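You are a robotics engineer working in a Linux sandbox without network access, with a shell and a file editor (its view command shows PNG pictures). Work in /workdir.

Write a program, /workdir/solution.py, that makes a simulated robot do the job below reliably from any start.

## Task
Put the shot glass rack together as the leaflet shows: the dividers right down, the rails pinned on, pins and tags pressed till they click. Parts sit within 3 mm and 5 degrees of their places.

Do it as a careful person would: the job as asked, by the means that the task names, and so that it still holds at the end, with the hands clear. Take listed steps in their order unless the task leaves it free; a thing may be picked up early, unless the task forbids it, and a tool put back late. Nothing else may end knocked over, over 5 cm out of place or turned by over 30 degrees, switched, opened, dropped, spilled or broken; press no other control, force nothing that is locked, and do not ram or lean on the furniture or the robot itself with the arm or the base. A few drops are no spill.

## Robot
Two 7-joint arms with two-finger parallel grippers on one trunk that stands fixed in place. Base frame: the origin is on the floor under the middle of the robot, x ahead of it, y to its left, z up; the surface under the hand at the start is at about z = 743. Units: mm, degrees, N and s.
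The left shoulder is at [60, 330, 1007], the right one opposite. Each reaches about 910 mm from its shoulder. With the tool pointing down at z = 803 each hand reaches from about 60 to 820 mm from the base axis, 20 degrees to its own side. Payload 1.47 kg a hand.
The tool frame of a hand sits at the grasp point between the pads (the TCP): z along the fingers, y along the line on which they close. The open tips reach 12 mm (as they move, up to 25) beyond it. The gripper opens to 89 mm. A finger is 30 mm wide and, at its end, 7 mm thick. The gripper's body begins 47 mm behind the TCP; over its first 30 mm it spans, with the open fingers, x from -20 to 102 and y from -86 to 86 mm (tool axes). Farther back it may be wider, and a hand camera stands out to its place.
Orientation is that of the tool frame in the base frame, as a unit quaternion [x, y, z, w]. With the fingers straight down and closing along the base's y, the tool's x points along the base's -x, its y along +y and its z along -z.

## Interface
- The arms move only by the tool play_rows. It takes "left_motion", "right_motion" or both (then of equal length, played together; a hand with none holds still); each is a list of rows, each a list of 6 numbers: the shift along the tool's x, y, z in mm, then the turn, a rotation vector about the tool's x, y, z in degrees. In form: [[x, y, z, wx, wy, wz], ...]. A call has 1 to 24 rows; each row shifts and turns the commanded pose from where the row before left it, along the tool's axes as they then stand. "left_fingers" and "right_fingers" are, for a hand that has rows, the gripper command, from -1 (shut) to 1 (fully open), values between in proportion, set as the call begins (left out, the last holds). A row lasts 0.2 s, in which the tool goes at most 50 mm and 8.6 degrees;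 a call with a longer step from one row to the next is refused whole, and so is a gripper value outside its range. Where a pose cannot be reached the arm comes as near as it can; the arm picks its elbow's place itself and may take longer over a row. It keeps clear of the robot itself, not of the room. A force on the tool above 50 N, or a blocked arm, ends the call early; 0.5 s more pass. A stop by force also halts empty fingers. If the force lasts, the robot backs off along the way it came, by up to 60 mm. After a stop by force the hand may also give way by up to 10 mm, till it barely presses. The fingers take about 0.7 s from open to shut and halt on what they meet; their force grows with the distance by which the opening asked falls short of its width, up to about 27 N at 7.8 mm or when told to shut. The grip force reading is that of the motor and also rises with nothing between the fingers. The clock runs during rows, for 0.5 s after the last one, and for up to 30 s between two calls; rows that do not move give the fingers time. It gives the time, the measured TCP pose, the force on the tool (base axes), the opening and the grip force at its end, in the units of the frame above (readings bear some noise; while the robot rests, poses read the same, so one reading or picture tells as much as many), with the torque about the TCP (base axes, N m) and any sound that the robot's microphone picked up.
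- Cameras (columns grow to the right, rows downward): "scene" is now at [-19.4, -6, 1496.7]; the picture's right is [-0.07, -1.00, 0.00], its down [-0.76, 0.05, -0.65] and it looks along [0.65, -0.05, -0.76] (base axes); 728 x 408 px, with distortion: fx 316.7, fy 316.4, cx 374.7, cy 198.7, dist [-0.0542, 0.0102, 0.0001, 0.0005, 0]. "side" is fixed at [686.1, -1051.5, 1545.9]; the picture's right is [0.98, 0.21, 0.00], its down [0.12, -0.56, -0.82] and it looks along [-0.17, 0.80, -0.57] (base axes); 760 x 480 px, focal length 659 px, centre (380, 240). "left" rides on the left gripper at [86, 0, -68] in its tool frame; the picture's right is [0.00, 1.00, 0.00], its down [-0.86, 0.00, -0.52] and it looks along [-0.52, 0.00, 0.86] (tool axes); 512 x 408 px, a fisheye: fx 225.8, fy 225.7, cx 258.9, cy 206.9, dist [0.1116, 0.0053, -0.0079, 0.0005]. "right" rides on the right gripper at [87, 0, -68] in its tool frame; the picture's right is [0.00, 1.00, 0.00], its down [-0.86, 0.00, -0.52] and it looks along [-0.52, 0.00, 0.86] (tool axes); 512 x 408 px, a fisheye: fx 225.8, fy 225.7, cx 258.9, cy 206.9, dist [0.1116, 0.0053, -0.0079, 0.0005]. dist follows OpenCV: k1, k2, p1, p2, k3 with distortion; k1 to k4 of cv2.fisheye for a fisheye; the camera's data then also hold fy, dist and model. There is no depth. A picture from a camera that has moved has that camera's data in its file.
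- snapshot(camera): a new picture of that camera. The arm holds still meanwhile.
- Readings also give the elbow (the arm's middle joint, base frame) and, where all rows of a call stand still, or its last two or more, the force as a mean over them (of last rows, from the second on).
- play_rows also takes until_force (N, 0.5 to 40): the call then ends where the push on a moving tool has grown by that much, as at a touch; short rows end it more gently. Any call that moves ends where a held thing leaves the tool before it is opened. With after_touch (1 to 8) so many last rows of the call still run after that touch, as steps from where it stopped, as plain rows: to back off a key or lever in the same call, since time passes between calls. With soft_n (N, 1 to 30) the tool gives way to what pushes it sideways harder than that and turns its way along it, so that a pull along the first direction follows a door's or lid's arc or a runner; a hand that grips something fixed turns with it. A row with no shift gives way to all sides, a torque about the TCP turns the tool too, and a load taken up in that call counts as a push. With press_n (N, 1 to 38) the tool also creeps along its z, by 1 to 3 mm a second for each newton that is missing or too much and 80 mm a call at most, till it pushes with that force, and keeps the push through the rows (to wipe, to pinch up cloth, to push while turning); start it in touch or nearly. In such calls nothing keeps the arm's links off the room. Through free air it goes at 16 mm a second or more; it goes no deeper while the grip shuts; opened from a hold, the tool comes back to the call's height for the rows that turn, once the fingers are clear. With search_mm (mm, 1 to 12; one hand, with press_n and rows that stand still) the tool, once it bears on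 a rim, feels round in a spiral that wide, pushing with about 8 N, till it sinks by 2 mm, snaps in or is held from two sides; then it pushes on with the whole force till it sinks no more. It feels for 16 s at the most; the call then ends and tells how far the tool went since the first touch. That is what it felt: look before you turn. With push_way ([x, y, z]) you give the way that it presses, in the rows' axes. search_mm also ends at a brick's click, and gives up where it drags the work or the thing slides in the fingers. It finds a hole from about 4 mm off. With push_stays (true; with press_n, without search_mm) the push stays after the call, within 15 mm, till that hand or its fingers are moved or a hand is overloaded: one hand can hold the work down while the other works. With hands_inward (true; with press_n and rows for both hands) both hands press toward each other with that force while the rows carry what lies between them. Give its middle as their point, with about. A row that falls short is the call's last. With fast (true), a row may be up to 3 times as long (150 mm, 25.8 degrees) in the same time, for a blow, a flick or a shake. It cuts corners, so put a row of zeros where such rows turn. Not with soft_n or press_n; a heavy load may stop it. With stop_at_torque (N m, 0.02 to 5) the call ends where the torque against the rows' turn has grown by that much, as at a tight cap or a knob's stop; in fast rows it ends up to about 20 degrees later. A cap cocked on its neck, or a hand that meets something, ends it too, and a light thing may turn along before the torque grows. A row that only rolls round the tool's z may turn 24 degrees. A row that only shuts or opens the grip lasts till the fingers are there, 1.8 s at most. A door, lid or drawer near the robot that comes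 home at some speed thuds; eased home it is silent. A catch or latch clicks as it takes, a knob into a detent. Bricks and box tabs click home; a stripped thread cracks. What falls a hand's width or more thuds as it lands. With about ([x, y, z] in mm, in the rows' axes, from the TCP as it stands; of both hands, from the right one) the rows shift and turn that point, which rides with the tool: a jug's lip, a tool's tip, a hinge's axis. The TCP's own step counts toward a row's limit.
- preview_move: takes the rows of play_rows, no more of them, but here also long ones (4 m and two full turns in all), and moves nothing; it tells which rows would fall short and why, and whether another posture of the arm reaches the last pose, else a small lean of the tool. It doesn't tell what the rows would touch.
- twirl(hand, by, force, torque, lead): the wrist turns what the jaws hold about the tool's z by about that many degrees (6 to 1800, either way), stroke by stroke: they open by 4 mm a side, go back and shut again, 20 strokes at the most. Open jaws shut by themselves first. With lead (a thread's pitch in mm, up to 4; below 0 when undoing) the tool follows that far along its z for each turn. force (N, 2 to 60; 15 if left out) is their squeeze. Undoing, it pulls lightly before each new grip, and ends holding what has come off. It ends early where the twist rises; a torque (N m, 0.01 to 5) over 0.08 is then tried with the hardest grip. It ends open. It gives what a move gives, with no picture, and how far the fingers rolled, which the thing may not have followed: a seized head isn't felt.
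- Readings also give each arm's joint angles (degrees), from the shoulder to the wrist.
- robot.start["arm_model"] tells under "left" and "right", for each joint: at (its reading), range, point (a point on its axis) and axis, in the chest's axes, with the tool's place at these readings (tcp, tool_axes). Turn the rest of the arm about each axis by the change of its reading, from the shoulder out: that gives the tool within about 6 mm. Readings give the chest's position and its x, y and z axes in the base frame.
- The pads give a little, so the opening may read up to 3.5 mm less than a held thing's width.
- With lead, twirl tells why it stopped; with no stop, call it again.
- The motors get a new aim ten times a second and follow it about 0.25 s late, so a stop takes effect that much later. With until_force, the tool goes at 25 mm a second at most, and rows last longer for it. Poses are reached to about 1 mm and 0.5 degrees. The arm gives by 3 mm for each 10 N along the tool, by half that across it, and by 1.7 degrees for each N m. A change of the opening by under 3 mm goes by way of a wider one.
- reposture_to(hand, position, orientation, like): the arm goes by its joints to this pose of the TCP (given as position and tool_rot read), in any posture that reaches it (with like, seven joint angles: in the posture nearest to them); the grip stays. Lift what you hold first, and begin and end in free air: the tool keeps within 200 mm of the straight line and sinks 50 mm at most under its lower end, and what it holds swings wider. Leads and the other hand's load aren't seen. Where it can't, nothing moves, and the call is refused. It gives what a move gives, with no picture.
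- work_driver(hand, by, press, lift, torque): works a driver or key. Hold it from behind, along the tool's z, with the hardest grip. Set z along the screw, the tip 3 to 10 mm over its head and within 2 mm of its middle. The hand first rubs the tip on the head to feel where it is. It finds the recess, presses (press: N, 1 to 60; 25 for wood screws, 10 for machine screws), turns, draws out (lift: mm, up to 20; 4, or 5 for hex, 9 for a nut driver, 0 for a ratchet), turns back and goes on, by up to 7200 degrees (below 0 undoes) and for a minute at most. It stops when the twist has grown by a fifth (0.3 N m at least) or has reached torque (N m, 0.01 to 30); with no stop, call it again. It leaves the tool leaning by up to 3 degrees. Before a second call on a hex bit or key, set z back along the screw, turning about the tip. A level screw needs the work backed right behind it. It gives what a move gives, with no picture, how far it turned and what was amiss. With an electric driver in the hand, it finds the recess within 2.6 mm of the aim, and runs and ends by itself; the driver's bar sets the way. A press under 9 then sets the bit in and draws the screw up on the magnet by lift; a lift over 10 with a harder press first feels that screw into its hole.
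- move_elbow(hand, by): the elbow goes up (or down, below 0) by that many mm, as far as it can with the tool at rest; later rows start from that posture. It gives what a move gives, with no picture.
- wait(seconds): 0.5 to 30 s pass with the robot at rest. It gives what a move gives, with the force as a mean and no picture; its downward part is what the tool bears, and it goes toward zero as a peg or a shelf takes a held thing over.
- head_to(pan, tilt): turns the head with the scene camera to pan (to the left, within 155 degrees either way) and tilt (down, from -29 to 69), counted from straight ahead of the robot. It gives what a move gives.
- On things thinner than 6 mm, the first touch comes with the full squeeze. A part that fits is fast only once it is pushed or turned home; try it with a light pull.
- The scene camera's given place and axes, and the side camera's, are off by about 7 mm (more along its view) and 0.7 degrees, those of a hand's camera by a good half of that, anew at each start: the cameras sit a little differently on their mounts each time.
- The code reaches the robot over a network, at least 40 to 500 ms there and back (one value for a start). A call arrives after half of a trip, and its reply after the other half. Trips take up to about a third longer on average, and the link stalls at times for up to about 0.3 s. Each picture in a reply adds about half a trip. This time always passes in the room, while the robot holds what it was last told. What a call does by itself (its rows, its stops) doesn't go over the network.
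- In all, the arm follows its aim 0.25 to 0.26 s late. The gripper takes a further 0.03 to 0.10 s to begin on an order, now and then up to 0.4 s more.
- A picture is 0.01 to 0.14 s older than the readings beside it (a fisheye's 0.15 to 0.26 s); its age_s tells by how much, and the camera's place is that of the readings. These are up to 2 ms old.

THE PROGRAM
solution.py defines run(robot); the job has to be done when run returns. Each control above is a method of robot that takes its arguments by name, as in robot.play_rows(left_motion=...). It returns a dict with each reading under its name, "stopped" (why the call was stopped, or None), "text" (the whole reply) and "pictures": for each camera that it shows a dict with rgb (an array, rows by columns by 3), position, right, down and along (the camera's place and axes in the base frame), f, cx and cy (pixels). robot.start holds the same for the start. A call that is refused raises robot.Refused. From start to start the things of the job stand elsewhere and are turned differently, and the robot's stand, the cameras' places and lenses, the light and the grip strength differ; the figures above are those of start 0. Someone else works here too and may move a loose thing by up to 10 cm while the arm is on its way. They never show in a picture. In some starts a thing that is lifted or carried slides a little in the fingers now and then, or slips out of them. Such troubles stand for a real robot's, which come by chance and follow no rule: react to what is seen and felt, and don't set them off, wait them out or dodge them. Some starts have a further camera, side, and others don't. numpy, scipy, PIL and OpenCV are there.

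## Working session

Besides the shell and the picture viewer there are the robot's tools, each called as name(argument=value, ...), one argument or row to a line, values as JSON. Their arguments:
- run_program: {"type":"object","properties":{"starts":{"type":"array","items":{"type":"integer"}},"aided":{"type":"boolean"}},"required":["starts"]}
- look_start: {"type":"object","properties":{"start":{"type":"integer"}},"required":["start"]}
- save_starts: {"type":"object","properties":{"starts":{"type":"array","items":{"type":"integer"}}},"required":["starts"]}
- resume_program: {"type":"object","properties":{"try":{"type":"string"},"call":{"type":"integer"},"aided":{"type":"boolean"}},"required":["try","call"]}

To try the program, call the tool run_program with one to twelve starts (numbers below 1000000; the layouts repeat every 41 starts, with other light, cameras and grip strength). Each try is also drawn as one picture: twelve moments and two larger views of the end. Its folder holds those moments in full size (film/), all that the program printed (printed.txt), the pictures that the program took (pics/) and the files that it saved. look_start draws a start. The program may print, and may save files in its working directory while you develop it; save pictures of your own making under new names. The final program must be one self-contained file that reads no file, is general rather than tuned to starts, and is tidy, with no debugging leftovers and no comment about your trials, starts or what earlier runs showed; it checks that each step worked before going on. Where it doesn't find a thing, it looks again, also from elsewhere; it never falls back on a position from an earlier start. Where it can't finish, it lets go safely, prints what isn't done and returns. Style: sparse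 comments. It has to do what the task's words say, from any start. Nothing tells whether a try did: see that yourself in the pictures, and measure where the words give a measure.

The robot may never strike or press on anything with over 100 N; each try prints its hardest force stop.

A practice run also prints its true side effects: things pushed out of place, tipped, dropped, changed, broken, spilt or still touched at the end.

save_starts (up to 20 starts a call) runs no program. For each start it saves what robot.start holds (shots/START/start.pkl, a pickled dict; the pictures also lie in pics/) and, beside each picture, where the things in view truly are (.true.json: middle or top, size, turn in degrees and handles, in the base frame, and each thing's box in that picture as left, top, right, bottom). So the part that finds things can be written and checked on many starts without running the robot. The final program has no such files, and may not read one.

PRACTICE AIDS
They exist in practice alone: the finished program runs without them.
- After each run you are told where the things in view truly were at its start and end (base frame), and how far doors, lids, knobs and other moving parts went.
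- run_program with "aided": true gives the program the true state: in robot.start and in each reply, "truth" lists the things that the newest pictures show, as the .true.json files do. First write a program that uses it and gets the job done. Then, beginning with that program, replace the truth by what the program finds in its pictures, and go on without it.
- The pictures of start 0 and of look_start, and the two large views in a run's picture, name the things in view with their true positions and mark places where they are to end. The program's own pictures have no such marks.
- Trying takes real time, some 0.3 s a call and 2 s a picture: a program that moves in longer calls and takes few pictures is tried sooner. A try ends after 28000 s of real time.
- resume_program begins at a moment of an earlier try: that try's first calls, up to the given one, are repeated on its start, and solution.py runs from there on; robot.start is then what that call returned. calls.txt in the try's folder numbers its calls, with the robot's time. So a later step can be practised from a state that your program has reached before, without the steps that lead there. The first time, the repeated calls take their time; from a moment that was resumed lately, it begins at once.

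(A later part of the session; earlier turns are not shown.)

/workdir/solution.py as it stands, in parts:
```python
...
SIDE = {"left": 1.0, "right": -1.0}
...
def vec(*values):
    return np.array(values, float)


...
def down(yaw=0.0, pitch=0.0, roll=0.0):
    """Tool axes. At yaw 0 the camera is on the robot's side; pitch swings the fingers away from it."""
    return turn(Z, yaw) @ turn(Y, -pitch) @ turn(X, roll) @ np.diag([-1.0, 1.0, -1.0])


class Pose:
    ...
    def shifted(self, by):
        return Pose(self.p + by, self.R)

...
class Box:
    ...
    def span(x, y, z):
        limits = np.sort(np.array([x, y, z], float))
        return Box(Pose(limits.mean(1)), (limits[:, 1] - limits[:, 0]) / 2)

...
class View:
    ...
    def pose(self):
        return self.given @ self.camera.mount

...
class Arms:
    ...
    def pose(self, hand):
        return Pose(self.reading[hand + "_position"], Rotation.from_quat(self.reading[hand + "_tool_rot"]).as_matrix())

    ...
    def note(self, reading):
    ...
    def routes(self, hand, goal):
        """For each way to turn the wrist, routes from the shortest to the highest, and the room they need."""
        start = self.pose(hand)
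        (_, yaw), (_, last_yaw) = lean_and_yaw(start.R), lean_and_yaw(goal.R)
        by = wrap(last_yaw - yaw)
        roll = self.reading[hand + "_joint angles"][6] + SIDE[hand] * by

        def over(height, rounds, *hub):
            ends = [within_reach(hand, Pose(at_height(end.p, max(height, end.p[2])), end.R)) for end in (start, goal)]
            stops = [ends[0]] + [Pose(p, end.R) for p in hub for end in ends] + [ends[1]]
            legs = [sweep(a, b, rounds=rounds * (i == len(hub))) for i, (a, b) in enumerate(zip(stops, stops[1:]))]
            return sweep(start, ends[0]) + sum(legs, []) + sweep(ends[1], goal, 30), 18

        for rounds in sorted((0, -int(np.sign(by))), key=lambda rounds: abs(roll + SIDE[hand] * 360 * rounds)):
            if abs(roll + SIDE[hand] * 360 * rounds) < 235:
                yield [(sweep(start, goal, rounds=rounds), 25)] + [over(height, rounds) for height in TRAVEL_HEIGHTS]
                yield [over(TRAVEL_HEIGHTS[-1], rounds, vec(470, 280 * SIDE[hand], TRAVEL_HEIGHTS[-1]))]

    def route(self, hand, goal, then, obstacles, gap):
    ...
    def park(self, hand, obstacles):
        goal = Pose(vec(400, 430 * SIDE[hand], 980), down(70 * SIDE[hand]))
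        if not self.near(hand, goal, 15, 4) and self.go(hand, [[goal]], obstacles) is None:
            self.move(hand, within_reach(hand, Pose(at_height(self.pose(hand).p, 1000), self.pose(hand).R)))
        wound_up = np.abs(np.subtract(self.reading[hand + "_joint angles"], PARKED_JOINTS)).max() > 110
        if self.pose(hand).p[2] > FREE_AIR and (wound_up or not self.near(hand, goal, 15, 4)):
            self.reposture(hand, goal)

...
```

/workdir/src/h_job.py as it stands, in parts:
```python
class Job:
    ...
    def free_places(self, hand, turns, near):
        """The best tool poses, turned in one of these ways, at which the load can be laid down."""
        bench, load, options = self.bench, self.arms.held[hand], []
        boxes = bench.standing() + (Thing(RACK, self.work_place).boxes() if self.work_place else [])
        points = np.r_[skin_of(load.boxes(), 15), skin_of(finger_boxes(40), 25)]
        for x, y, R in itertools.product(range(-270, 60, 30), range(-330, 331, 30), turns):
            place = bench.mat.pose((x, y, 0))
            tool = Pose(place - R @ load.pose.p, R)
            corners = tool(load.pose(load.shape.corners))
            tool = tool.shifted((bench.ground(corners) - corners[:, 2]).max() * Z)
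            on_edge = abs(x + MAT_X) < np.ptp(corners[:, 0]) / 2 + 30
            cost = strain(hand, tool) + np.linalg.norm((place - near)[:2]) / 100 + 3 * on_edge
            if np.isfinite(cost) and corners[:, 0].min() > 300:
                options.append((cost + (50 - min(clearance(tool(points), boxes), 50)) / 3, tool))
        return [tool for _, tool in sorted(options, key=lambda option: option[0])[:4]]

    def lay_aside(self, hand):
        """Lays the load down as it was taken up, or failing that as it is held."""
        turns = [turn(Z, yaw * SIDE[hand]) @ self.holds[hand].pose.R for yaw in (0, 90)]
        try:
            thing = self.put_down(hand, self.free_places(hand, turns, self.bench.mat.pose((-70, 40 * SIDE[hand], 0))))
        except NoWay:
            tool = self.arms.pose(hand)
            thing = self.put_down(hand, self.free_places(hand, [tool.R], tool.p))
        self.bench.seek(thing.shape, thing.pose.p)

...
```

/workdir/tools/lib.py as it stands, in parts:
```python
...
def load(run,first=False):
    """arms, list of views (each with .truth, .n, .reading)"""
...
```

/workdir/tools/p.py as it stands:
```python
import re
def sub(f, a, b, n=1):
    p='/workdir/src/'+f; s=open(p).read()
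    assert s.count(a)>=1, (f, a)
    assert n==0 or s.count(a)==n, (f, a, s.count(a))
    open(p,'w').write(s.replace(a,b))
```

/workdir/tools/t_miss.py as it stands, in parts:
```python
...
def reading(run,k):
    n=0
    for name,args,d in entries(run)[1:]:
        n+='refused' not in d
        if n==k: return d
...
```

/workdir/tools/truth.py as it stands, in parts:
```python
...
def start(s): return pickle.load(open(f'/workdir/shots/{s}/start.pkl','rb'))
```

run_program(
  starts=[110,111,103,22,7,35],
  aided=true,
)

```text
start 110: the program ran to its end; ended at 886 s after 466 calls; force stops 0; side effects: none; picture: runs/025_start110/film.png
truly, at the start (base frame, mm): shot glass rack middle [574.0, 14.0, 773.0], turned 179.0 degrees; long divider middle [618.0, 142.0, 770.0], turned -7.0 degrees; long divider middle [619.0, 231.0, 770.0], turned 0.0 degrees; short divider middle [619.0, 267.0, 770.0], turned 0.0 degrees; short divider middle [619.0, 303.0, 770.0], turned 0.0 degrees; short divider middle [619.0, 339.0, 770.0], turned 0.0 degrees; top rail middle [607.0, -151.0, 749.0], turned -2.0 degrees; top rail middle [613.0, -214.0, 749.0], turned 8.0 degrees; push pin middle [534.0, -302.0, 752.0], turned 100.0 degrees; push pin middle [559.0, -265.0, 763.0], turned -90.0 degrees; push pin middle [610.0, -371.0, 752.0], turned -13.0 degrees; push pin middle [711.0, -345.0, 749.0], turned 133.0 degrees; rack tag middle [789.0, -225.0, 752.0], turned 13.0 degrees; rack tag middle [756.0, -284.0, 755.0], turned -112.0 degrees; wash jet middle [574.0, -450.0, 750.0], turned -90.0 degrees; wash jet middle [626.0, -450.0, 750.0], turned -90.0 degrees
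truly, at the end (base frame, mm): shot glass rack middle [359.0, -4.0, 770.0], turned 89.0 degrees; long divider middle [618.0, 142.0, 770.0], turned -7.0 degrees; long divider middle [619.0, 231.0, 770.0], turned 0.0 degrees; short divider middle [619.0, 267.0, 770.0], turned 0.0 degrees; short divider middle [619.0, 303.0, 770.0], turned 0.0 degrees; short divider middle [619.0, 339.0, 770.0], turned 0.0 degrees; top rail middle [275.0, -2.0, 806.0], turned 89.0 degrees; top rail middle [444.0, -5.0, 806.0], turned 89.0 degrees; push pin middle [442.0, -120.0, 806.0], turned -6.0 degrees; push pin middle [277.0, 112.0, 805.0], turned 95.0 degrees; push pin middle [273.0, -117.0, 806.0], turned 3.0 degrees; push pin middle [446.0, 109.0, 806.0], turned 9.0 degrees; rack tag middle [358.0, -126.0, 799.0], turned 89.0 degrees; rack tag middle [361.0, 118.0, 799.0], turned 88.0 degrees; wide wash arm middle [504.0, -535.0, 756.0], turned -90.0 degrees; wash jet middle [574.0, -450.0, 750.0], turned -90.0 degrees
Trying again: the pin slipped from the right hand.
The rack is together.
END calls 466 pics 85 clock 886 real 1289 cpu 131

start 111: the program ran to its end; ended at 715 s after 400 calls; force stops 0; side effects: none; picture: runs/025_start111/film.png
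truly, at the start (base frame, mm): shot glass rack middle [617.0, 2.0, 773.0], turned 14.0 degrees; long divider middle [619.0, 195.0, 770.0], turned 0.0 degrees; long divider middle [607.0, 231.0, 770.0], turned 0.0 degrees; short divider middle [619.0, 267.0, 770.0], turned 0.0 degrees; short divider middle [619.0, 303.0, 770.0], turned 0.0 degrees; short divider middle [619.0, 339.0, 770.0], turned 0.0 degrees; top rail middle [613.0, -156.0, 749.0], turned 5.0 degrees; top rail middle [624.0, -217.0, 749.0], turned 1.0 degrees; push pin middle [446.0, -293.0, 747.0], turned 132.0 degrees; push pin middle [547.0, -301.0, 752.0], turned -177.0 degrees; push pin middle [609.0, -265.0, 763.0], turned -90.0 degrees; push pin middle [628.0, -320.0, 752.0], turned 122.0 degrees; rack tag middle [724.0, -255.0, 759.0], turned -90.0 degrees; rack tag middle [740.0, -320.0, 755.0], turned -172.0 degrees; wash jet middle [574.0, -450.0, 750.0], turned -90.0 degrees; wash jet middle [626.0, -450.0, 750.0], turned -90.0 degrees
truly, at the end (base frame, mm): shot glass rack middle [361.0, 0.0, 770.0], turned 90.0 degrees; long divider middle [619.0, 195.0, 770.0], turned 0.0 degrees; long divider middle [607.0, 231.0, 770.0], turned 0.0 degrees; short divider middle [619.0, 267.0, 770.0], turned 0.0 degrees; short divider middle [619.0, 303.0, 770.0], turned 0.0 degrees; short divider middle [619.0, 339.0, 770.0], turned 0.0 degrees; top rail middle [445.0, 0.0, 806.0], turned 89.0 degrees; top rail middle [276.0, 1.0, 806.0], turned 89.0 degrees; push pin middle [277.0, 115.0, 806.0], turned -79.0 degrees; push pin middle [446.0, 114.0, 806.0], turned 176.0 degrees; push pin middle [444.0, -115.0, 806.0], turned -1.0 degrees; push pin middle [275.0, -114.0, 806.0], turned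 7.0 degrees; rack tag middle [360.0, -122.0, 799.0], turned -91.0 degrees; rack tag middle [362.0, 122.0, 799.0], turned -91.0 degrees; wide wash arm middle [504.0, -535.0, 756.0], turned -90.0 degrees; wash jet middle [574.0, -450.0, 750.0], turned -90.0 degrees
The rack is together.
END calls 400 pics 77 clock 714 real 1037 cpu 94

start 103: the program ran to its end; ended at 809 s after 442 calls; force stops 0; side effects: none; picture: runs/025_start103/film.png
truly, at the start (base frame, mm): shot glass rack middle [646.0, 74.0, 773.0], turned -84.0 degrees; long divider middle [669.0, 245.0, 770.0], turned 0.0 degrees; long divider middle [669.0, 281.0, 770.0], turned 0.0 degrees; short divider middle [669.0, 317.0, 770.0], turned 0.0 degrees; short divider middle [669.0, 353.0, 770.0], turned 0.0 degrees; short divider middle [669.0, 389.0, 770.0], turned 0.0 degrees; top rail middle [673.0, -108.0, 749.0], turned 7.0 degrees; top rail middle [669.0, -157.0, 749.0], turned 0.0 degrees; push pin middle [579.0, -259.0, 752.0], turned 81.0 degrees; push pin middle [614.0, -320.0, 752.0], turned -66.0 degrees; push pin middle [693.0, -298.0, 749.0], turned -111.0 degrees; push pin middle [729.0, -196.0, 763.0], turned -80.0 degrees; rack tag middle [870.0, -212.0, 752.0], turned -149.0 degrees; rack tag middle [801.0, -223.0, 755.0], turned -47.0 degrees; drip dish middle [469.0, 665.0, 751.0], turned -90.0 degrees; barrel seal middle [479.0, 750.0, 753.0], turned -90.0 degrees
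truly, at the end (base frame, mm): shot glass rack middle [410.0, -2.0, 770.0], turned -89.0 degrees; long divider middle [669.0, 245.0, 770.0], turned 0.0 degrees; long divider middle [669.0, 281.0, 770.0], turned 0.0 degrees; short divider middle [669.0, 317.0, 770.0], turned 0.0 degrees; short divider middle [669.0, 353.0, 770.0], turned 0.0 degrees; short divider middle [669.0, 389.0, 770.0], turned 0.0 degrees; top rail middle [495.0, -2.0, 806.0], turned 91.0 degrees; top rail middle [326.0, -3.0, 806.0], turned 91.0 degrees; push pin middle [324.0, 111.0, 806.0], turned 2.0 degrees; push pin middle [493.0, 113.0, 806.0], turned 173.0 degrees; push pin middle [327.0, -118.0, 805.0], turned -171.0 degrees; push pin middle [496.0, -116.0, 806.0], turned -50.0 degrees; rack tag middle [409.0, 120.0, 799.0], turned -89.0 degrees; rack tag middle [412.0, -124.0, 799.0], turned 91.0 degrees; wide wash arm middle [554.0, -485.0, 756.0], turned -90.0 degrees; wash jet middle [624.0, -455.0, 750.0], turned -90.0 degrees
The rack is together.
END calls 441 pics 79 clock 809 real 1117 cpu 102

start 22: the program ran to its end; ended at 1052 s after 536 calls; force stops 0; side effects: none; picture: runs/025_start22/film.png
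truly, at the start (base frame, mm): shot glass rack middle [617.0, 65.0, 773.0], turned -7.0 degrees; long divider middle [619.0, 195.0, 770.0], turned 0.0 degrees; long divider middle [619.0, 231.0, 770.0], turned 0.0 degrees; short divider middle [619.0, 267.0, 770.0], turned 0.0 degrees; short divider middle [619.0, 303.0, 770.0], turned 0.0 degrees; short divider middle [619.0, 339.0, 770.0], turned 0.0 degrees; top rail middle [611.0, -119.0, 749.0], turned 164.0 degrees; top rail middle [617.0, -214.0, 749.0], turned -1.0 degrees; push pin middle [530.0, -346.0, 747.0], turned 118.0 degrees; push pin middle [559.0, -265.0, 763.0], turned -90.0 degrees; push pin middle [604.0, -300.0, 752.0], turned 14.0 degrees; push pin middle [685.0, -289.0, 752.0], turned -90.0 degrees; rack tag middle [792.0, -207.0, 745.0], turned 29.0 degrees; rack tag middle [797.0, -329.0, 752.0], turned -32.0 degrees; wash jet middle [574.0, -450.0, 750.0], turned -90.0 degrees; wash jet middle [626.0, -450.0, 750.0], turned -90.0 degrees
truly, at the end (base frame, mm): shot glass rack middle [360.0, 1.0, 770.0], turned -90.0 degrees; long divider middle [619.0, 195.0, 770.0], turned 0.0 degrees; long divider middle [619.0, 231.0, 770.0], turned 0.0 degrees; short divider middle [619.0, 267.0, 770.0], turned 0.0 degrees; short divider middle [619.0, 303.0, 770.0], turned 0.0 degrees; short divider middle [619.0, 339.0, 770.0], turned 0.0 degrees; top rail middle [444.0, 1.0, 806.0], turned -90.0 degrees; top rail middle [275.0, 1.0, 806.0], turned 90.0 degrees; push pin middle [446.0, 115.0, 806.0], turned -57.0 degrees; push pin middle [444.0, -114.0, 806.0], turned 0.0 degrees; push pin middle [275.0, -113.0, 806.0], turned -170.0 degrees; push pin middle [277.0, 116.0, 806.0], turned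 125.0 degrees; rack tag middle [361.0, 123.0, 799.0], turned 89.0 degrees; rack tag middle [359.0, -121.0, 799.0], turned 90.0 degrees; wide wash arm middle [504.0, -535.0, 756.0], turned -90.0 degrees; wash jet middle [574.0, -450.0, 750.0], turned -90.0 degrees
The rack is together.
END calls 536 pics 97 clock 1052 real 1459 cpu 122

start 7: the program ran to its end; ended at 933 s after 1481 calls; force stops 1, the hardest at 50 N; side effects: gr pin2 is still touched; picture: runs/025_start7/film.png
truly, at the start (base frame, mm): shot glass rack middle [619.0, 117.0, 773.0], turned -73.0 degrees; long divider middle [619.0, 295.0, 770.0], turned 0.0 degrees; long divider middle [619.0, 331.0, 770.0], turned 0.0 degrees; short divider middle [619.0, 367.0, 770.0], turned 0.0 degrees; short divider middle [662.0, 402.0, 771.0], turned 8.0 degrees; short divider middle [619.0, 439.0, 770.0], turned 0.0 degrees; top rail middle [619.0, -55.0, 749.0], turned 0.0 degrees; top rail middle [621.0, -125.0, 749.0], turned -1.0 degrees; push pin middle [498.0, -240.0, 749.0], turned 134.0 degrees; push pin middle [534.0, -241.0, 749.0], turned -4.0 degrees; push pin middle [577.0, -190.0, 752.0], turned -78.0 degrees; push pin middle [658.0, -251.0, 749.0], turned 179.0 degrees; rack tag middle [753.0, -190.0, 755.0], turned -98.0 degrees; rack tag middle [768.0, -250.0, 745.0], turned 85.0 degrees
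truly, at the end (base frame, mm): shot glass rack middle [359.0, -4.0, 770.0], turned -89.0 degrees; long divider middle [619.0, 295.0, 770.0], turned 0.0 degrees; long divider middle [619.0, 331.0, 770.0], turned 0.0 degrees; short divider middle [619.0, 367.0, 770.0], turned 0.0 degrees; short divider middle [662.0, 402.0, 771.0], turned 8.0 degrees; short divider middle [619.0, 439.0, 770.0], turned 0.0 degrees; top rail middle [444.0, -3.0, 806.0], turned 90.0 degrees; top rail middle [273.0, -5.0, 806.0], turned 90.0 degrees; push pin middle [445.0, -117.0, 806.0], turned 81.0 degrees; push pin middle [443.0, 111.0, 806.0], turned -180.0 degrees; push pin middle [403.0, -440.0, 963.0], turned 132.0 degrees; push pin middle [560.0, 149.0, 762.0], turned 148.0 degrees; rack tag middle [753.0, -190.0, 755.0], turned -98.0 degrees; rack tag middle [768.0, -250.0, 745.0], turned 85.0 degrees; wide wash arm middle [504.0, -435.0, 756.0], turned -90.0 degrees; wash jet middle [574.0, -405.0, 750.0], turned -90.0 degrees
Trying again: the left hand finds no way to where it is needed.
Trying again: the left hand finds no way to where it is needed.
Trying again: the grasp missed the pin.
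Trying again: the right hand finds no way to where it is needed.
Trying again: the right hand finds no way to where it is needed.
Trying again: the right hand finds no way to where it is needed.
Trying again: the right hand finds no way to where it is needed.
Trying again: the right hand finds no way to where it is needed.
Trying again: the right hand finds no way to where it is needed.
Trying again: the right hand finds no way to where it is needed.
Trying again: the right hand finds no way to where it is needed.
Trying again: the right hand finds no way to where it is needed.
Trying again: the right hand finds no way to where it is needed.
Trying again: the right hand finds no way to where it is needed.
Not finished: a step keeps failing. Not done: 2 x pin, 2 x tag.
END calls 1453 pics 70 clock 933 real 1886 cpu 208

start 35: the program ran to its end; ended at 1123 s after 524 calls; force stops 0; side effects: none; picture: runs/025_start35/film.png
truly, at the start (base frame, mm): shot glass rack middle [616.0, 49.0, 773.0], turned 90.0 degrees; long divider middle [619.0, 195.0, 770.0], turned 0.0 degrees; long divider middle [619.0, 231.0, 770.0], turned 0.0 degrees; short divider middle [619.0, 267.0, 770.0], turned 0.0 degrees; short divider middle [619.0, 303.0, 770.0], turned 0.0 degrees; short divider middle [619.0, 339.0, 770.0], turned 0.0 degrees; top rail middle [605.0, -110.0, 749.0], turned -4.0 degrees; top rail middle [627.0, -185.0, 749.0], turned 0.0 degrees; push pin middle [496.0, -353.0, 747.0], turned 73.0 degrees; push pin middle [645.0, -352.0, 747.0], turned -111.0 degrees; push pin middle [642.0, -208.0, 761.0], turned -57.0 degrees; push pin middle [751.0, -278.0, 752.0], turned 135.0 degrees; rack tag middle [826.0, -221.0, 752.0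], turned 72.0 degrees; rack tag middle [797.0, -347.0, 752.0], turned 71.0 degrees; wash jet middle [574.0, -450.0, 750.0], turned -90.0 degrees; wash jet middle [626.0, -450.0, 750.0], turned -90.0 degrees
truly, at the end (base frame, mm): shot glass rack middle [360.0, -5.0, 770.0], turned 91.0 degrees; long divider middle [619.0, 195.0, 770.0], turned 0.0 degrees; long divider middle [619.0, 231.0, 770.0], turned 0.0 degrees; short divider middle [619.0, 267.0, 770.0], turned 0.0 degrees; short divider middle [619.0, 303.0, 770.0], turned 0.0 degrees; short divider middle [619.0, 339.0, 770.0], turned 0.0 degrees; top rail middle [445.0, -2.0, 806.0], turned 91.0 degrees; top rail middle [276.0, -7.0, 806.0], turned 91.0 degrees; push pin middle [279.0, -121.0, 806.0], turned -166.0 degrees; push pin middle [447.0, -117.0, 806.0], turned 170.0 degrees; push pin middle [442.0, 112.0, 806.0], turned 30.0 degrees; push pin middle [273.0, 108.0, 806.0], turned -9.0 degrees; rack tag middle [358.0, 117.0, 799.0], turned 91.0 degrees; rack tag middle [363.0, -127.0, 799.0], turned 92.0 degrees; wide wash arm middle [504.0, -535.0, 756.0], turned -90.0 degrees; wash jet middle [574.0, -450.0, 750.0], turned -90.0 degrees
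Trying again: the right hand does not get to its place.
The rack is together.
END calls 523 pics 92 clock 1123 real 1530 cpu 139
```

```bash
cd /workdir && for s in 110 111 103 22 35; do echo == $s; grep -h "WOUND\|REPOST\|PRINT" runs/025_start$s/debug.txt | cut -c1-200; done; echo == 7; grep "WOUND\|REPOST\|PRINT\|FILL\|lay_aside\|pass_on\|50 N\|REFUSED" runs/025_start7/debug.txt | cut -c1-220 | sed -n 1,60p
```

```text
== 110
[#159 p35 301s] WOUND right pick 0 [40.6, 60.8, -68.1, 78.4, -124.0, -77.5, 151.5]
[#175 p36 322s] PRINT Trying again: the pin slipped from the right hand.
[#176 p36 323s] REPOSTURE right False [15.6, 8.2, -35.8, 106.7, -174.7, -67.1, 48.0] -> [15.6, 8.2, -35.8, 106.7, -174.7, -67.1, 48.0]
[#182 p37 335s] REPOSTURE right False [17.4, 7.9, -37.5, 107.2, -174.6, -66.5, 48.0] -> [40.6, -36.1, -47.4, 135.8, -27.3, 72.5, -102.1]
[#241 p48 457s] WOUND right pick 0 [6.0, 60.6, -24.5, 50.8, -157.2, -72.2, -90.8]
[#270 p53 510s] REPOSTURE right False [32.4, 10.9, -55.8, 106.8, -170.2, -67.2, 43.1] -> [40.4, -36.1, -47.5, 135.9, -27.0, 72.4, -102.2]
[#308 p58 596s] WOUND left pass_on 0 [9.9, 36.8, -2.5, 86.9, -126.4, -62.4, -111.2]
[#356 p67 683s] REPOSTURE left False [43.6, 15.8, -71.6, 107.5, -163.9, -68.3, 36.5] -> [40.4, -35.9, -47.5, 135.8, -26.9, 72.3, -102.4]
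[#463 p85 878s] PRINT The rack is together.
[#466 p85 886s] REPOSTURE right False [-131.4, 41.7, 127.2, 135.5, -33.2, 75.5, -96.6] -> [40.5, -36.1, -47.4, 136.0, -27.3, 72.4, -101.9]
[#466 p85 886s] PRINT END calls 466 pics 85 clock 886 real 1289 cpu 131
== 111
[#163 p35 293s] WOUND right pick 0 [27.5, 69.8, -66.0, 51.7, -120.9, -85.3, 161.3]
[#192 p40 344s] REPOSTURE right False [23.6, 8.6, -44.8, 107.3, -173.3, -66.6, 46.4] -> [40.4, -36.3, -47.5, 135.9, -27.2, 72.2, -102.1]
[#239 p49 423s] WOUND right pick 0 [19.8, 69.5, -59.6, 52.0, -125.3, -80.7, 124.1]
[#267 p54 473s] REPOSTURE right False [12.6, 7.7, -32.2, 106.7, -175.6, -67.1, 48.8] -> [41.3, -36.5, -48.0, 135.7, -27.7, 72.9, -101.6]
[#306 p59 551s] WOUND left pass_on 0 [15.5, 36.4, -5.0, 80.8, -134.7, -63.0, -99.7]
[#350 p68 624s] REPOSTURE left False [49.1, 22.3, -82.2, 108.1, -156.7, -70.4, 29.5] -> [41.0, -36.3, -47.8, 135.7, -27.4, 72.7, -101.8]
[#395 p77 702s] PRINT The rack is together.
[#400 p77 714s] PRINT END calls 400 pics 77 clock 714 real 1037 cpu 94
== 103
[#25 p6 41s] REPOSTURE left False [-125.4, 47.8, 124.9, 134.5, -38.1, 80.3, -91.7] -> [40.5, -36.0, -47.6, 135.8, -26.9, 72.5, -102.3]
[#159 p35 291s] WOUND right pick None [48.0, 26.0, -61.9, 92.1, -156.6, -76.2, 77.8]
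[#162 p35 298s] REPOSTURE right False [38.4, 12.0, -62.7, 107.8, -168.7, -67.0, 41.9] -> [40.8, -36.0, -47.8, 135.7, -27.2, 72.6, -102.2]
[#199 p40 366s] WOUND right pick 0 [22.0, 68.4, -60.3, 55.4, -123.1, -78.3, 130.3]
[#231 p45 421s] REPOSTURE right False [14.3, 7.5, -33.9, 107.5, -175.2, -66.6, 48.5] -> [40.4, -36.3, -47.4, 136.0, -27.1, 72.3, -102.3]
[#264 p50 486s] WOUND left pass_on 0 [25.2, 52.7, -33.4, 67.0, -107.0, -80.1, 69.2]
[#285 p54 514s] REPOSTURE left True [35.3, 11.9, -59.8, 107.4, -168.6, -67.0, 41.4] -> [40.4, 13.5, -66.4, 107.5, -166.4, -67.6, 39.1]
[#308 p58 565s] REPOSTURE left False [43.0, 13.0, -68.3, 108.0, -167.1, -67.6, 40.3] -> [40.6, -36.3, -47.6, 135.9, -27.2, 72.4, -102.0]
[#342 p61 630s] WOUND left pass_on 0 [8.2, 22.8, -3.6, 114.6, -97.9, -44.5, -161.8]
[#392 p70 719s] REPOSTURE left False [43.2, 16.8, -71.8, 107.0, -162.9, -68.7, 35.8] -> [40.5, -36.0, -47.5, 135.8, -27.0, 72.5, -102.0]
[#436 p79 795s] PRINT The rack is together.
[#441 p79 809s] REPOSTURE right False [-138.1, 36.9, 131.8, 135.6, -27.7, 73.1, -101.1] -> [40.3, -36.1, -47.4, 135.9, -27.0, 72.2, -102.2]
[#441 p79 809s] PRINT END calls 441 pics 79 clock 809 real 1117 cpu 102
== 22
[#165 p35 323s] WOUND right pick 0 [40.2, 60.0, -66.9, 78.2, -125.0, -76.7, 152.5]
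[#196 p40 381s] REPOSTURE right False [21.9, 8.3, -42.5, 107.0, -174.1, -67.2, 47.7] -> [40.4, -36.2, -47.3, 136.0, -27.2, 72.4, -102.0]
[#250 p49 485s] WOUND right pick 0 [17.4, 63.9, -45.1, 53.5, -138.7, -75.7, 56.6]
[#275 p50 538s] REPOSTURE right False [48.9, 45.6, -100.8, 111.7, -134.6, -82.4, 5.5] -> [40.1, -35.7, -47.4, 135.7, -26.6, 72.2, -102.6]
[#530 p97 1035s] PRINT The rack is together.
[#536 p97 1052s] REPOSTURE right False [-105.8, 72.9, 122.3, 131.5, -55.4, 100.7, -75.9] -> [40.8, -35.9, -47.7, 135.6, -27.0, 72.6, -102.3]
[#536 p97 1052s] PRINT END calls 536 pics 97 clock 1052 real 1459 cpu 122
== 35
[#9 p2 15s] REPOSTURE right False [-124.2, 49.3, 124.1, 134.4, -39.3, 81.2, -90.8] -> [40.8, -36.0, -47.8, 135.7, -27.1, 72.6, -102.3]
[#160 p35 347s] REPOSTURE left False [60.5, -32.8, 34.8, 141.5, -15.3, 67.6, -83.1] -> [40.6, -35.9, -47.7, 135.6, -26.9, 72.4, -102.3]
[#168 p35 366s] WOUND right pick 0 [1.1, 75.0, -21.3, 22.3, -159.3, -83.6, -166.7]
[#202 p40 434s] REPOSTURE right False [48.9, 21.2, -81.3, 108.3, -157.8, -69.8, 30.2] -> [40.4, -36.0, -47.4, 135.8, -27.0, 72.4, -102.3]
[#243 p45 539s] WOUND left pass_on 0 [-11.2, 48.8, 13.5, 96.9, -97.7, -82.8, -144.4]
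[#329 p60 715s] WOUND left pass_on 0 [13.7, 36.4, -4.0, 82.1, -132.9, -62.6, -102.2]
[#343 p64 743s] REPOSTURE right False [-135.4, 38.8, 129.5, 135.8, -30.0, 73.6, -99.3] -> [40.5, -35.8, -47.5, 135.7, -27.2, 72.4, -102.1]
[#348 p64 752s] REPOSTURE left True [32.1, 10.2, -55.0, 107.3, -170.9, -67.1, 44.2] -> [38.8, 12.5, -63.9, 107.4, -167.8, -67.5, 40.9]
[#373 p69 807s] PRINT Trying again: the right hand does not get to its place.
[#391 p70 848s] REPOSTURE left False [45.0, 16.5, -73.5, 107.8, -163.1, -68.2, 35.7] -> [40.5, -36.2, -47.5, 135.9, -27.2, 72.4, -102.1]
[#414 p73 897s] WOUND right pick None [48.3, 26.0, -62.3, 92.3, -156.3, -76.2, 77.5]
[#417 p73 906s] REPOSTURE right False [39.0, 12.0, -63.2, 107.6, -168.7, -67.1, 41.8] -> [40.6, -35.9, -47.5, 135.7, -27.2, 72.4, -102.1]
[#518 p92 1109s] PRINT The rack is together.
[#523 p92 1123s] PRINT END calls 523 pics 92 clock 1123 real 1530 cpu 139
== 7
[#113 p29 201s] FILL 0 rail
[#139 p34 244s] FILL 1 rail
[#170 p39 300s] FILL 2 pin
[#177 p39 317s] WOUND right pick None [49.4, 26.3, -64.0, 92.8, -155.5, -76.1, 76.8]
[#180 p39 324s] REPOSTURE right False [38.9, 13.0, -64.4, 107.3, -167.4, -67.7, 40.3] -> [40.9, -36.1, -47.7, 135.7, -27.3, 72.5, -102.1]
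[#193 p40 346s]  pass_on right
[#200 p40 358s] WOUND left pass_on 0 [32.1, 41.1, -35.3, 89.5, -107.6, -75.0, 59.7]
   . REFUSED reposture_to it found no way there; nothing moved
[#225 p44 385s] REPOSTURE left True [36.6, 12.4, -61.0, 106.4, -168.5, -68.0, 41.7] -> [40.3, 13.6, -66.0, 107.2, -166.8, -67.8, 39.7]
[#233 p44 385s] PRINT Trying again: the left hand finds no way to where it is needed.
[#233 p44 385s] FILL 2 pin
   . REFUSED reposture_to it found no way there; nothing moved
[#238 p44 388s] REPOSTURE left True [40.3, 13.6, -66.0, 107.2, -166.8, -67.8, 39.7] -> [40.2, 13.5, -65.9, 107.2, -166.8, -67.8, 39.7]
   . REFUSED reposture_to it found no way there; nothing moved
[#257 p44 393s] REPOSTURE left True [40.2, 13.5, -65.9, 107.2, -166.8, -67.8, 39.7] -> [40.2, 13.5, -65.9, 107.2, -166.8, -67.8, 39.7]
[#265 p44 393s] PRINT Trying again: the left hand finds no way to where it is needed.
[#265 p44 393s]  lay_aside left
[#275 p44 417s] REPOSTURE left False [21.6, 8.6, -42.5, 107.1, -173.5, -67.0, 47.0] -> [40.7, -35.9, -47.7, 135.7, -27.1, 72.5, -101.9]
[#284 p47 428s] FILL 2 pin
[#297 p48 453s]  pass_on right
[#333 p56 514s] FILL 3 pin
[#340 p56 532s] WOUND right pick 0 [40.4, 50.0, -49.3, 85.0, -139.7, -63.7, 76.4]
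[#350 p57 548s]  pass_on right
[#371 p61 585s] REPOSTURE right False [12.5, 7.3, -31.3, 106.8, -176.2, -67.1, 50.2] -> [40.3, -36.2, -47.4, 136.0, -27.3, 72.1, -102.3]
[#385 p65 608s] FILL 4 pin
   . #393 right [574.9, -206.3, 768.7] F [0.3, -2.0, 0.3] gap 12.5 stopped in row 1 (right hand): the force on the tool passed its limit at 50 N (the reading 
[#405 p69 638s] PRINT Trying again: the grasp missed the pin.
[#405 p69 638s] FILL 4 pin
[#413 p69 661s] WOUND right pick 0 [24.4, 57.8, -24.7, 56.6, -157.7, -69.4, -87.6]
[#423 p70 678s]  lay_aside right
   . REFUSED reposture_to it found no way there; nothing moved
[#445 p70 692s] REPOSTURE right True [51.0, 28.2, -89.1, 109.6, -150.1, -72.6, 22.1] -> [50.2, 28.3, -88.7, 109.1, -150.0, -72.8, 21.9]
   . REFUSED reposture_to it found no way there; nothing moved
[#490 p70 702s] REPOSTURE right True [50.2, 28.3, -88.7, 109.1, -150.0, -72.8, 21.9] -> [50.3, 28.3, -88.7, 109.1, -150.0, -72.8, 21.9]
[#506 p70 702s] PRINT Trying again: the right hand finds no way to where it is needed.
[#506 p70 702s] FILL 4 pin
[#506 p70 702s]  lay_aside right
   . REFUSED reposture_to it found no way there; nothing moved
[#531 p70 712s] REPOSTURE right True [50.3, 28.3, -88.7, 109.1, -150.0, -72.8, 21.9] -> [50.3, 28.3, -88.7, 109.1, -150.0, -72.8, 21.9]
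   . REFUSED reposture_to it found no way there; nothing moved
[#576 p70 722s] REPOSTURE right True [50.3, 28.3, -88.7, 109.1, -150.0, -72.8, 21.9] -> [50.3, 28.3, -88.7, 109.1, -150.0, -72.8, 21.9]
[#592 p70 722s] PRINT Trying again: the right hand finds no way to where it is needed.
[#592 p70 722s]  lay_aside right
   . REFUSED reposture_to it found no way there; nothing moved
[#617 p70 732s] REPOSTURE right True [50.3, 28.3, -88.7, 109.1, -150.0, -72.8, 21.9] -> [50.6, 29.4, -89.8, 109.3, -148.9, -73.3, 20.8]
   . REFUSED reposture_to it found no way there; nothing moved
[#662 p70 743s] REPOSTURE right True [50.6, 29.4, -89.8, 109.3, -148.9, -73.3, 20.8] -> [50.5, 29.4, -89.8, 109.3, -148.9, -73.3, 20.8]
[#678 p70 743s] PRINT Trying again: the right hand finds no way to where it is needed.
[#678 p70 743s] FILL 4 pin
[#678 p70 743s]  lay_aside right
   . REFUSED reposture_to it found no way there; nothing moved
[#703 p70 753s] REPOSTURE right True [50.5, 29.4, -89.8, 109.3, -148.9, -73.3, 20.8] -> [50.5, 29.4, -89.8, 109.3, -148.9, -73.3, 20.8]
   . REFUSED reposture_to it found no way there; nothing moved
[#748 p70 763s] REPOSTURE right True [50.5, 29.4, -89.8, 109.3, -148.9, -73.3, 20.8] -> [50.5, 29.4, -89.8, 109.3, -148.9, -73.3, 20.8]
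[#764 p70 763s] PRINT Trying again: the right hand finds no way to where it is needed.
[#764 p70 763s]  lay_aside right
   . REFUSED reposture_to it found no way there; nothing moved
[#789 p70 774s] REPOSTURE right True [50.5, 29.4, -89.8, 109.3, -148.9, -73.3, 20.8] -> [50.5, 29.4, -89.8, 109.3, -148.9, -73.3, 20.8]
   . REFUSED reposture_to it found no way there; nothing moved
[#834 p70 784s] REPOSTURE right True [50.5, 29.4, -89.8, 109.3, -148.9, -73.3, 20.8] -> [50.5, 30.5, -90.6, 109.4, -147.9, -73.8, 19.7]
```

```bash
cd /workdir && awk '/^\[#385 /,/^\[#506 /' runs/025_start7/debug.txt | cut -c1-250 | awk '{k=substr($0,1,12); if ($2=="preview"){n++; if(n%4!=1) next}; print}' | head -70
```

```text
[#385 p65 608s]     locate_rack rack q0.78 [358.7  -3.8 739.9] yaw 90.5 tilt 0.0 | err [-0.  0. -0.] y-89 t0 moved [-0.7 -0.  -0.1 -0.   0.   0.2] 0s
[#385 p65 608s]     misplacement pin q0.83 [442.6 111.9 804.6] yaw 90.5 tilt 0.1 | err [-0.  1. -1.] y-180 t0 moved [-0.1  0.1 -0.7 -0.1 -0.  -0. ] 0s
[#385 p65 608s] FILL 4 pin
[#385 p65 608s]  choose pin [ 576.8 -189.6  752.5] right MOVE w 37 gap 53 aside 0 lean 0 yaw 89 cost 12.4
[#388 p66 613s]     recheck pin q0.96 [ 576.3 -189.6  752.4] yaw -78.7 tilt 89.3 | err [-1.  0.  0.] y-78 t90 moved [-0.5 -0.  -0.1 -0.  -0.1  0.5] 0s
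[#391 p66 619s]     feel right True rest [-0.7 -0.2 -0.1] F [0.3, -0.4, -0.8]
[#392 p66 621s]     feel right True rest [0.7 0.7 1.3] F [0.6, -0.5, -0.2]
   . #393 right [574.9, -206.3, 768.7] F [0.3, -2.0, 0.3] gap 12.5 stopped in row 1 (right hand): the force on the tool passed its limit at 50 N (the reading 
[#405 p69 638s]   search pin 2 3s
[#405 p69 638s]       pin q0.91 [ 589.  -185.9  751.1] yaw -77.8 tilt 82.2 | err [-1.  0.  0.] y-70 t81
[#405 p69 638s]       pin q0.11 [ 674.4 -335.6  752.8] yaw 10.9 tilt 94.7 | err [  84. -150.    2.] y-70 t81
[#405 p69 638s] PRINT Trying again: the grasp missed the pin.
[#405 p69 638s] FILL 4 pin
[#405 p69 638s]  choose pin [ 589.  -185.9  751.1] right MOVE w 37 gap 53 aside 3.5 lean 0 yaw 90 cost 15.2
[#405 p69 638s]   park left
[#413 p69 661s] WOUND right pick 0 [24.4, 57.8, -24.7, 56.6, -157.7, -69.4, -87.6]
[#414 p70 661s]     recheck pin q0.94 [ 588.9 -185.8  751. ] yaw -78.0 tilt 82.1 | err [-1.  0.  0.] y-70 t81 moved [-0.1  0.1 -0.1 -0.   0.1 -0.2] 0s
[#416 p70 666s]     feel right True rest [-0.7  0.1  0.7] F [0.1, -0.4, -1.1]
[#417 p70 668s]     feel right True rest [-0.1 -0.1  0.5] F [-0.3, 0.0, 0.6]
   . #418 right [588.8, -197.0, 765.7] F [0.0, -0.2, 1.0] gap 52.8 stopped in row 7 (right hand): the force on the tool changed by as much as was asked; the  
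[#418 p70 670s]     feel right False rest [-0.8  1.  -2.6] F [0.0, -0.2, 1.0]
[#423 p70 678s]  picked True gap 37.5
[#423 p70 678s]  lay_aside right
   . preview right hand would fall short: row 5, 6, 7, 8, 9, 11 (row 5: the arm is stretched; short by 7.0 mm and 2.0 degrees; another posture of the arm reaches the last pose)
   . preview right hand would fall short: row 3, 4, 5, 6 (row 3: the arm is stretched; short by 42.0 mm and 0.0 degrees; another posture of the arm reaches the last pose)
[#432 p70 680s]   park left
   . preview right hand would fall short: row 5, 6, 7, 8, 9, 11 (row 5: the arm is stretched; short by 7.0 mm and 2.0 degrees; another posture of the arm reaches the last pose)
   . preview right hand would fall short: row 3, 4, 5, 6 (row 3: the arm is stretched; short by 42.0 mm and 0.0 degrees; another posture of the arm reaches the last pose)
[#441 p70 683s]   park right
   . REFUSED reposture_to it found no way there; nothing moved
[#445 p70 692s] REPOSTURE right True [51.0, 28.2, -89.1, 109.6, -150.1, -72.6, 22.1] -> [50.2, 28.3, -88.7, 109.1, -150.0, -72.8, 21.9]
   . preview right hand would fall short: row 11, 12, 13 (row 11: the arm is stretched; short by 7.0 mm and 1.0 degrees; another posture of the arm reaches the last pose)
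   . preview right hand would fall short: row 8, 9, 10, 11, 12, 13 (row 8: joint 6, 7 at its end (1 is at the shoulder); short by 4.0 mm and 1.0 degrees; another posture of the arm reaches the last pose)
   . preview right hand would fall short: row 9, 10, 11, 12, 13 (row 9: joint 6, 7 at its end (1 is at the shoulder); short by 42.0 mm and 15.0 degrees; another posture of the arm reaches the last pose)
   . preview right hand would fall short: row 10 (row 10: the arm is stretched; short by 31.0 mm and 0.0 degrees; another posture of the arm reaches the last pose)
   . preview right hand would fall short: row 10, 11 (row 10: joint 6 at its end (1 is at the shoulder); short by 24.0 mm and 0.0 degrees; another posture of the arm reaches the last pose)
   . preview right hand would fall short: row 10, 11 (row 10: the arm is stretched; short by 8.0 mm and 0.0 degrees; another posture of the arm reaches the last pose)
   . preview right hand would fall short: row 9, 10, 11 (row 9: joint 6 at its end (1 is at the shoulder); short by 15.0 mm and 0.0 degrees; another posture of the arm reaches the last pose)
[#473 p70 692s]   park left
   . preview right hand would fall short: row 10 (row 10: the arm is stretched; short by 31.0 mm and 0.0 degrees; another posture of the arm reaches the last pose)
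   . preview right hand would fall short: row 10, 11 (row 10: joint 6 at its end (1 is at the shoulder); short by 24.0 mm and 0.0 degrees; another posture of the arm reaches the last pose)
   . preview right hand would fall short: row 10, 11 (row 10: the arm is stretched; short by 8.0 mm and 0.0 degrees; another posture of the arm reaches the last pose)
   . preview right hand would fall short: row 9, 10, 11 (row 9: joint 6 at its end (1 is at the shoulder); short by 15.0 mm and 0.0 degrees; another posture of the arm reaches the last pose)
[#489 p70 692s]   park right
   . REFUSED reposture_to it found no way there; nothing moved
[#490 p70 702s] REPOSTURE right True [50.2, 28.3, -88.7, 109.1, -150.0, -72.8, 21.9] -> [50.3, 28.3, -88.7, 109.1, -150.0, -72.8, 21.9]
   . preview right hand would fall short: row 10 (row 10: the arm is stretched; short by 31.0 mm and 0.0 degrees; another posture of the arm reaches the last pose)
   . preview right hand would fall short: row 10, 11 (row 10: joint 6 at its end (1 is at the shoulder); short by 24.0 mm and 0.0 degrees; another posture of the arm reaches the last pose)
   . preview right hand would fall short: row 10, 11 (row 10: the arm is stretched; short by 8.0 mm and 0.0 degrees; another posture of the arm reaches the last pose)
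   . preview right hand would fall short: row 9, 10, 11 (row 9: joint 6 at its end (1 is at the shoulder); short by 13.0 mm and 0.0 degrees; another posture of the arm reaches the last pose)
[#506 p70 702s] PRINT Trying again: the right hand finds no way to where it is needed.
```

```bash
cd /workdir && python - <<'E'
import pickle
s=pickle.load(open('shots/0/start.pkl','rb'))
import pprint; pprint.pprint(s['arm_model']['right'],width=200,compact=True)
print([k for k in s if 'chest' in k]); print(s['right_position'], s['chest position'] if 'chest position' in s else '')
E
sed -n 1,110p src/a_geometry.py
```

```text
{'at': [76.56, -35.45, -57.95, 127.13, -30.49, 75.73, -147.62],
 'axis': [[0.0, 0.0, 1.0], [-0.9726, 0.2325, 0.0], [-0.1348, -0.5641, 0.8147], [-0.3556, 0.7949, 0.4916], [0.8188, 0.5186, -0.2464], [-0.5351, 0.8448, -0.0002], [0.0002, -0.0001, -1.0]],
 'point': [[60.0, -330.0, 0.0], [60.0, -330.0, 0.0], [20.5, -495.3, 238.7], [69.0, -483.5, 254.8], [384.4, -330.3, 235.2], [384.4, -330.3, 235.2], [448.6, -289.7, 138.2]],
 'range': [[-175.0, 175.0], [-116.0, 118.0], [-175.0, 175.0], [-3.0, 181.0], [-175.0, 175.0], [-95.0, 178.0], [-175.0, 175.0]],
 'slides': [False, False, False, False, False, False, False],
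 'tcp': [448.7, -289.7, -11.6],
 'tool_axes': [[-1.0, 0.0005, -0.0002], [0.0005, 1.0, -0.0001], [0.0002, -0.0001, -1.0]]}
['chest position', 'chest axes']
[448.9, -289.8, 995.3] [0.0, 0.1, 1006.9]
"""Puts the shot glass rack together.

The rack is stood on the bench in front of the mat, where both arms reach it. Parts are found by
fitting their outlines to the hand cameras' pictures; parts that lie flat go from hand to hand so
that each is put in from straight above.
"""
import collections
import contextlib
import copy
import functools
import itertools

import cv2
import numpy as np
from scipy.spatial.transform import Rotation

X, Y, Z = np.eye(3)
HANDS = ("left", "right")
OTHER = {"left": "right", "right": "left"}
SIDE = {"left": 1.0, "right": -1.0}
MAT_Z, BENCH_Z = 743.0, 740.0


class Setback(Exception):
    """A step did not work; it may be tried again."""


class NoWay(Setback):
    """A hand cannot get to where it is wanted."""


class RackMoved(Setback):
    """The rack is no longer where it was seen."""


class Unfinished(Exception):
    """The job cannot be completed."""


def vec(*values):
    return np.array(values, float)


def unit(v):
    return v / (np.linalg.norm(v, axis=-1, keepdims=True) + 1e-12)


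def turn(axis, degrees):
    return Rotation.from_rotvec(np.radians(degrees) * np.asarray(axis, float)).as_matrix()


def turn_vector(R):
    return np.degrees(Rotation.from_matrix(R).as_rotvec())


def turn_between(a, b):
    axis = np.cross(a, b)
    if np.linalg.norm(axis) < 1e-9:
        axis = np.cross(a, X if abs(a[0]) < 0.9 else Y)
    return turn(unit(axis), angle(a, b))


def angle(a, b):
    return np.degrees(np.arccos(np.clip(unit(a) @ unit(b), -1, 1)))


def heading(v):
    return np.degrees(np.arctan2(v[1], v[0]))


def wrap(degrees):
    return (degrees + 180) % 360 - 180


def level(degrees):
    return vec(np.cos(np.radians(degrees)), np.sin(np.radians(degrees)), 0)


def at_height(p, z):
    return vec(p[0], p[1], z)


def down(yaw=0.0, pitch=0.0, roll=0.0):
    """Tool axes. At yaw 0 the camera is on the robot's side; pitch swings the fingers away from it."""
    return turn(Z, yaw) @ turn(Y, -pitch) @ turn(X, roll) @ np.diag([-1.0, 1.0, -1.0])


class Pose:
    def __init__(self, p=(0, 0, 0), R=np.eye(3)):
        self.p, self.R = np.array(p, float), np.array(R, float)

    def __call__(self, points):
        return np.asarray(points, float) @ self.R.T + self.p

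    def __matmul__(self, other):
        return Pose(self(other.p), self.R @ other.R)

    def local(self, points):
        return (np.asarray(points, float) - self.p) @ self.R

    def inverse(self):
        return Pose(-self.p @ self.R, self.R.T)

    def shifted(self, by):
        return Pose(self.p + by, self.R)

    def nudged(self, step):
        """Shift (mm) and turn (degrees) in the pose's own axes."""
        return self @ Pose(step[:3], Rotation.from_rotvec(np.radians(step[3:])).as_matrix())
```

```bash
cd /workdir && cat > /tmp/e2.py <<'E'
exec(open('/workdir/tools/p.py').read())
sub('h_job.py','''        """The best tool poses, turned in one of these ways, at which the load can be laid down."""''','''        """Tool poses, turned in one of these ways, at which the load can be laid down; the best first."""''')
sub('h_job.py','''        return [tool for _, tool in sorted(options, key=lambda option: option[0])[:4]]''','''        return [tool for _, tool in sorted(options, key=lambda option: option[0])]''')
sub('h_job.py','''self.bench.mat.pose((-70, 40 * SIDE[hand], 0))))''','''self.bench.mat.pose((-70, 40 * SIDE[hand], 0)))[:4])''')
sub('h_job.py','''self.free_places(hand, [tool.R], tool.p))''','''self.free_places(hand, [tool.R], tool.p)[:60:4])''')
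E
python /tmp/e2.py; cat > tools/probe_flip.py <<'E'

def run(robot):
    arms = Arms(robot)
    obstacles = [Box.span((200, 1000), (-900, 900), (600, 743))]
    arms.park('left', obstacles); arms.park('right', obstacles)
    for hand, like in (('right', [50.3, 28.3, -88.7, 109.1, -150.0, -72.8, 21.9]), ('left', [40.3, 13.6, -66.0, 107.2, -166.8, -67.8, 39.7])):
        goal = arms.pose(hand)
        arms.note(robot.reposture_to(hand=hand, position=goal.p.tolist(), like=like, orientation=Rotation.from_matrix(goal.R).as_quat().tolist()))
        print(hand, arms.reading[hand + '_joint angles'])
        for y in (-480, -400, -320, -240, -160, -80):
            line = ''
            for x in range(320, 700, 50):
                tool = Pose(vec(x, -y * SIDE[hand], 768), goal.R)
                line += ' #' if arms.route(hand, tool.shifted(35 * Z), [tool], obstacles, None) else ' .'
            print(y, line)
        arms.park(hand, obstacles)
E
cat src/*.py tools/probe_flip.py > solution.py
```

```text
(no output)
```

run_program(
  starts=[7],
  aided=true,
)

```text
start 7: the program ran to its end; ended at 40 s after 122 calls; force stops 0; side effects: none; picture: runs/026_start7/film.png
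truly, at the start (base frame, mm): shot glass rack middle [619.0, 117.0, 773.0], turned -73.0 degrees; long divider middle [619.0, 295.0, 770.0], turned 0.0 degrees; long divider middle [619.0, 331.0, 770.0], turned 0.0 degrees; short divider middle [619.0, 367.0, 770.0], turned 0.0 degrees; short divider middle [662.0, 402.0, 771.0], turned 8.0 degrees; short divider middle [619.0, 439.0, 770.0], turned 0.0 degrees; top rail middle [619.0, -55.0, 749.0], turned 0.0 degrees; top rail middle [621.0, -125.0, 749.0], turned -1.0 degrees; push pin middle [498.0, -240.0, 749.0], turned 134.0 degrees; push pin middle [534.0, -241.0, 749.0], turned -4.0 degrees; push pin middle [577.0, -190.0, 752.0], turned -78.0 degrees; push pin middle [658.0, -251.0, 749.0], turned 179.0 degrees; rack tag middle [753.0, -190.0, 755.0], turned -98.0 degrees; rack tag middle [768.0, -250.0, 745.0], turned 85.0 degrees
truly, at the end (base frame, mm): shot glass rack middle [619.0, 117.0, 773.0], turned -73.0 degrees; long divider middle [619.0, 295.0, 770.0], turned 0.0 degrees; long divider middle [619.0, 331.0, 770.0], turned 0.0 degrees; short divider middle [619.0, 367.0, 770.0], turned 0.0 degrees; short divider middle [662.0, 402.0, 771.0], turned 8.0 degrees; short divider middle [619.0, 439.0, 770.0], turned 0.0 degrees; top rail middle [619.0, -55.0, 749.0], turned 0.0 degrees; top rail middle [621.0, -125.0, 749.0], turned -1.0 degrees; push pin middle [498.0, -240.0, 749.0], turned 134.0 degrees; push pin middle [534.0, -241.0, 749.0], turned -4.0 degrees; push pin middle [577.0, -190.0, 752.0], turned -78.0 degrees; push pin middle [658.0, -251.0, 749.0], turned 179.0 degrees; rack tag middle [753.0, -190.0, 755.0], turned -98.0 degrees; rack tag middle [768.0, -250.0, 745.0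], turned 85.0 degrees; wide wash arm middle [504.0, -435.0, 756.0], turned -90.0 degrees; wash jet middle [574.0, -405.0, 750.0], turned -90.0 degrees
right [50.1, 29.6, -89.4, 109.3, -148.9, -72.9, 20.9]
-480  # # # # # # . .
-400  # # # # # # # .
-320  # # # # # # # .
-240  # # # # # # # .
-160  # # # # # # . .
-80  # # # # # # . .
left [39.0, 12.5, -64.3, 107.4, -167.5, -67.5, 40.3]
-480  # # # # # # . .
-400  # # # # # # # .
-320  # # # # # # # .
-240  # # # # # # # .
-160  # # # # # # . .
-80  # # # # # # . .
```

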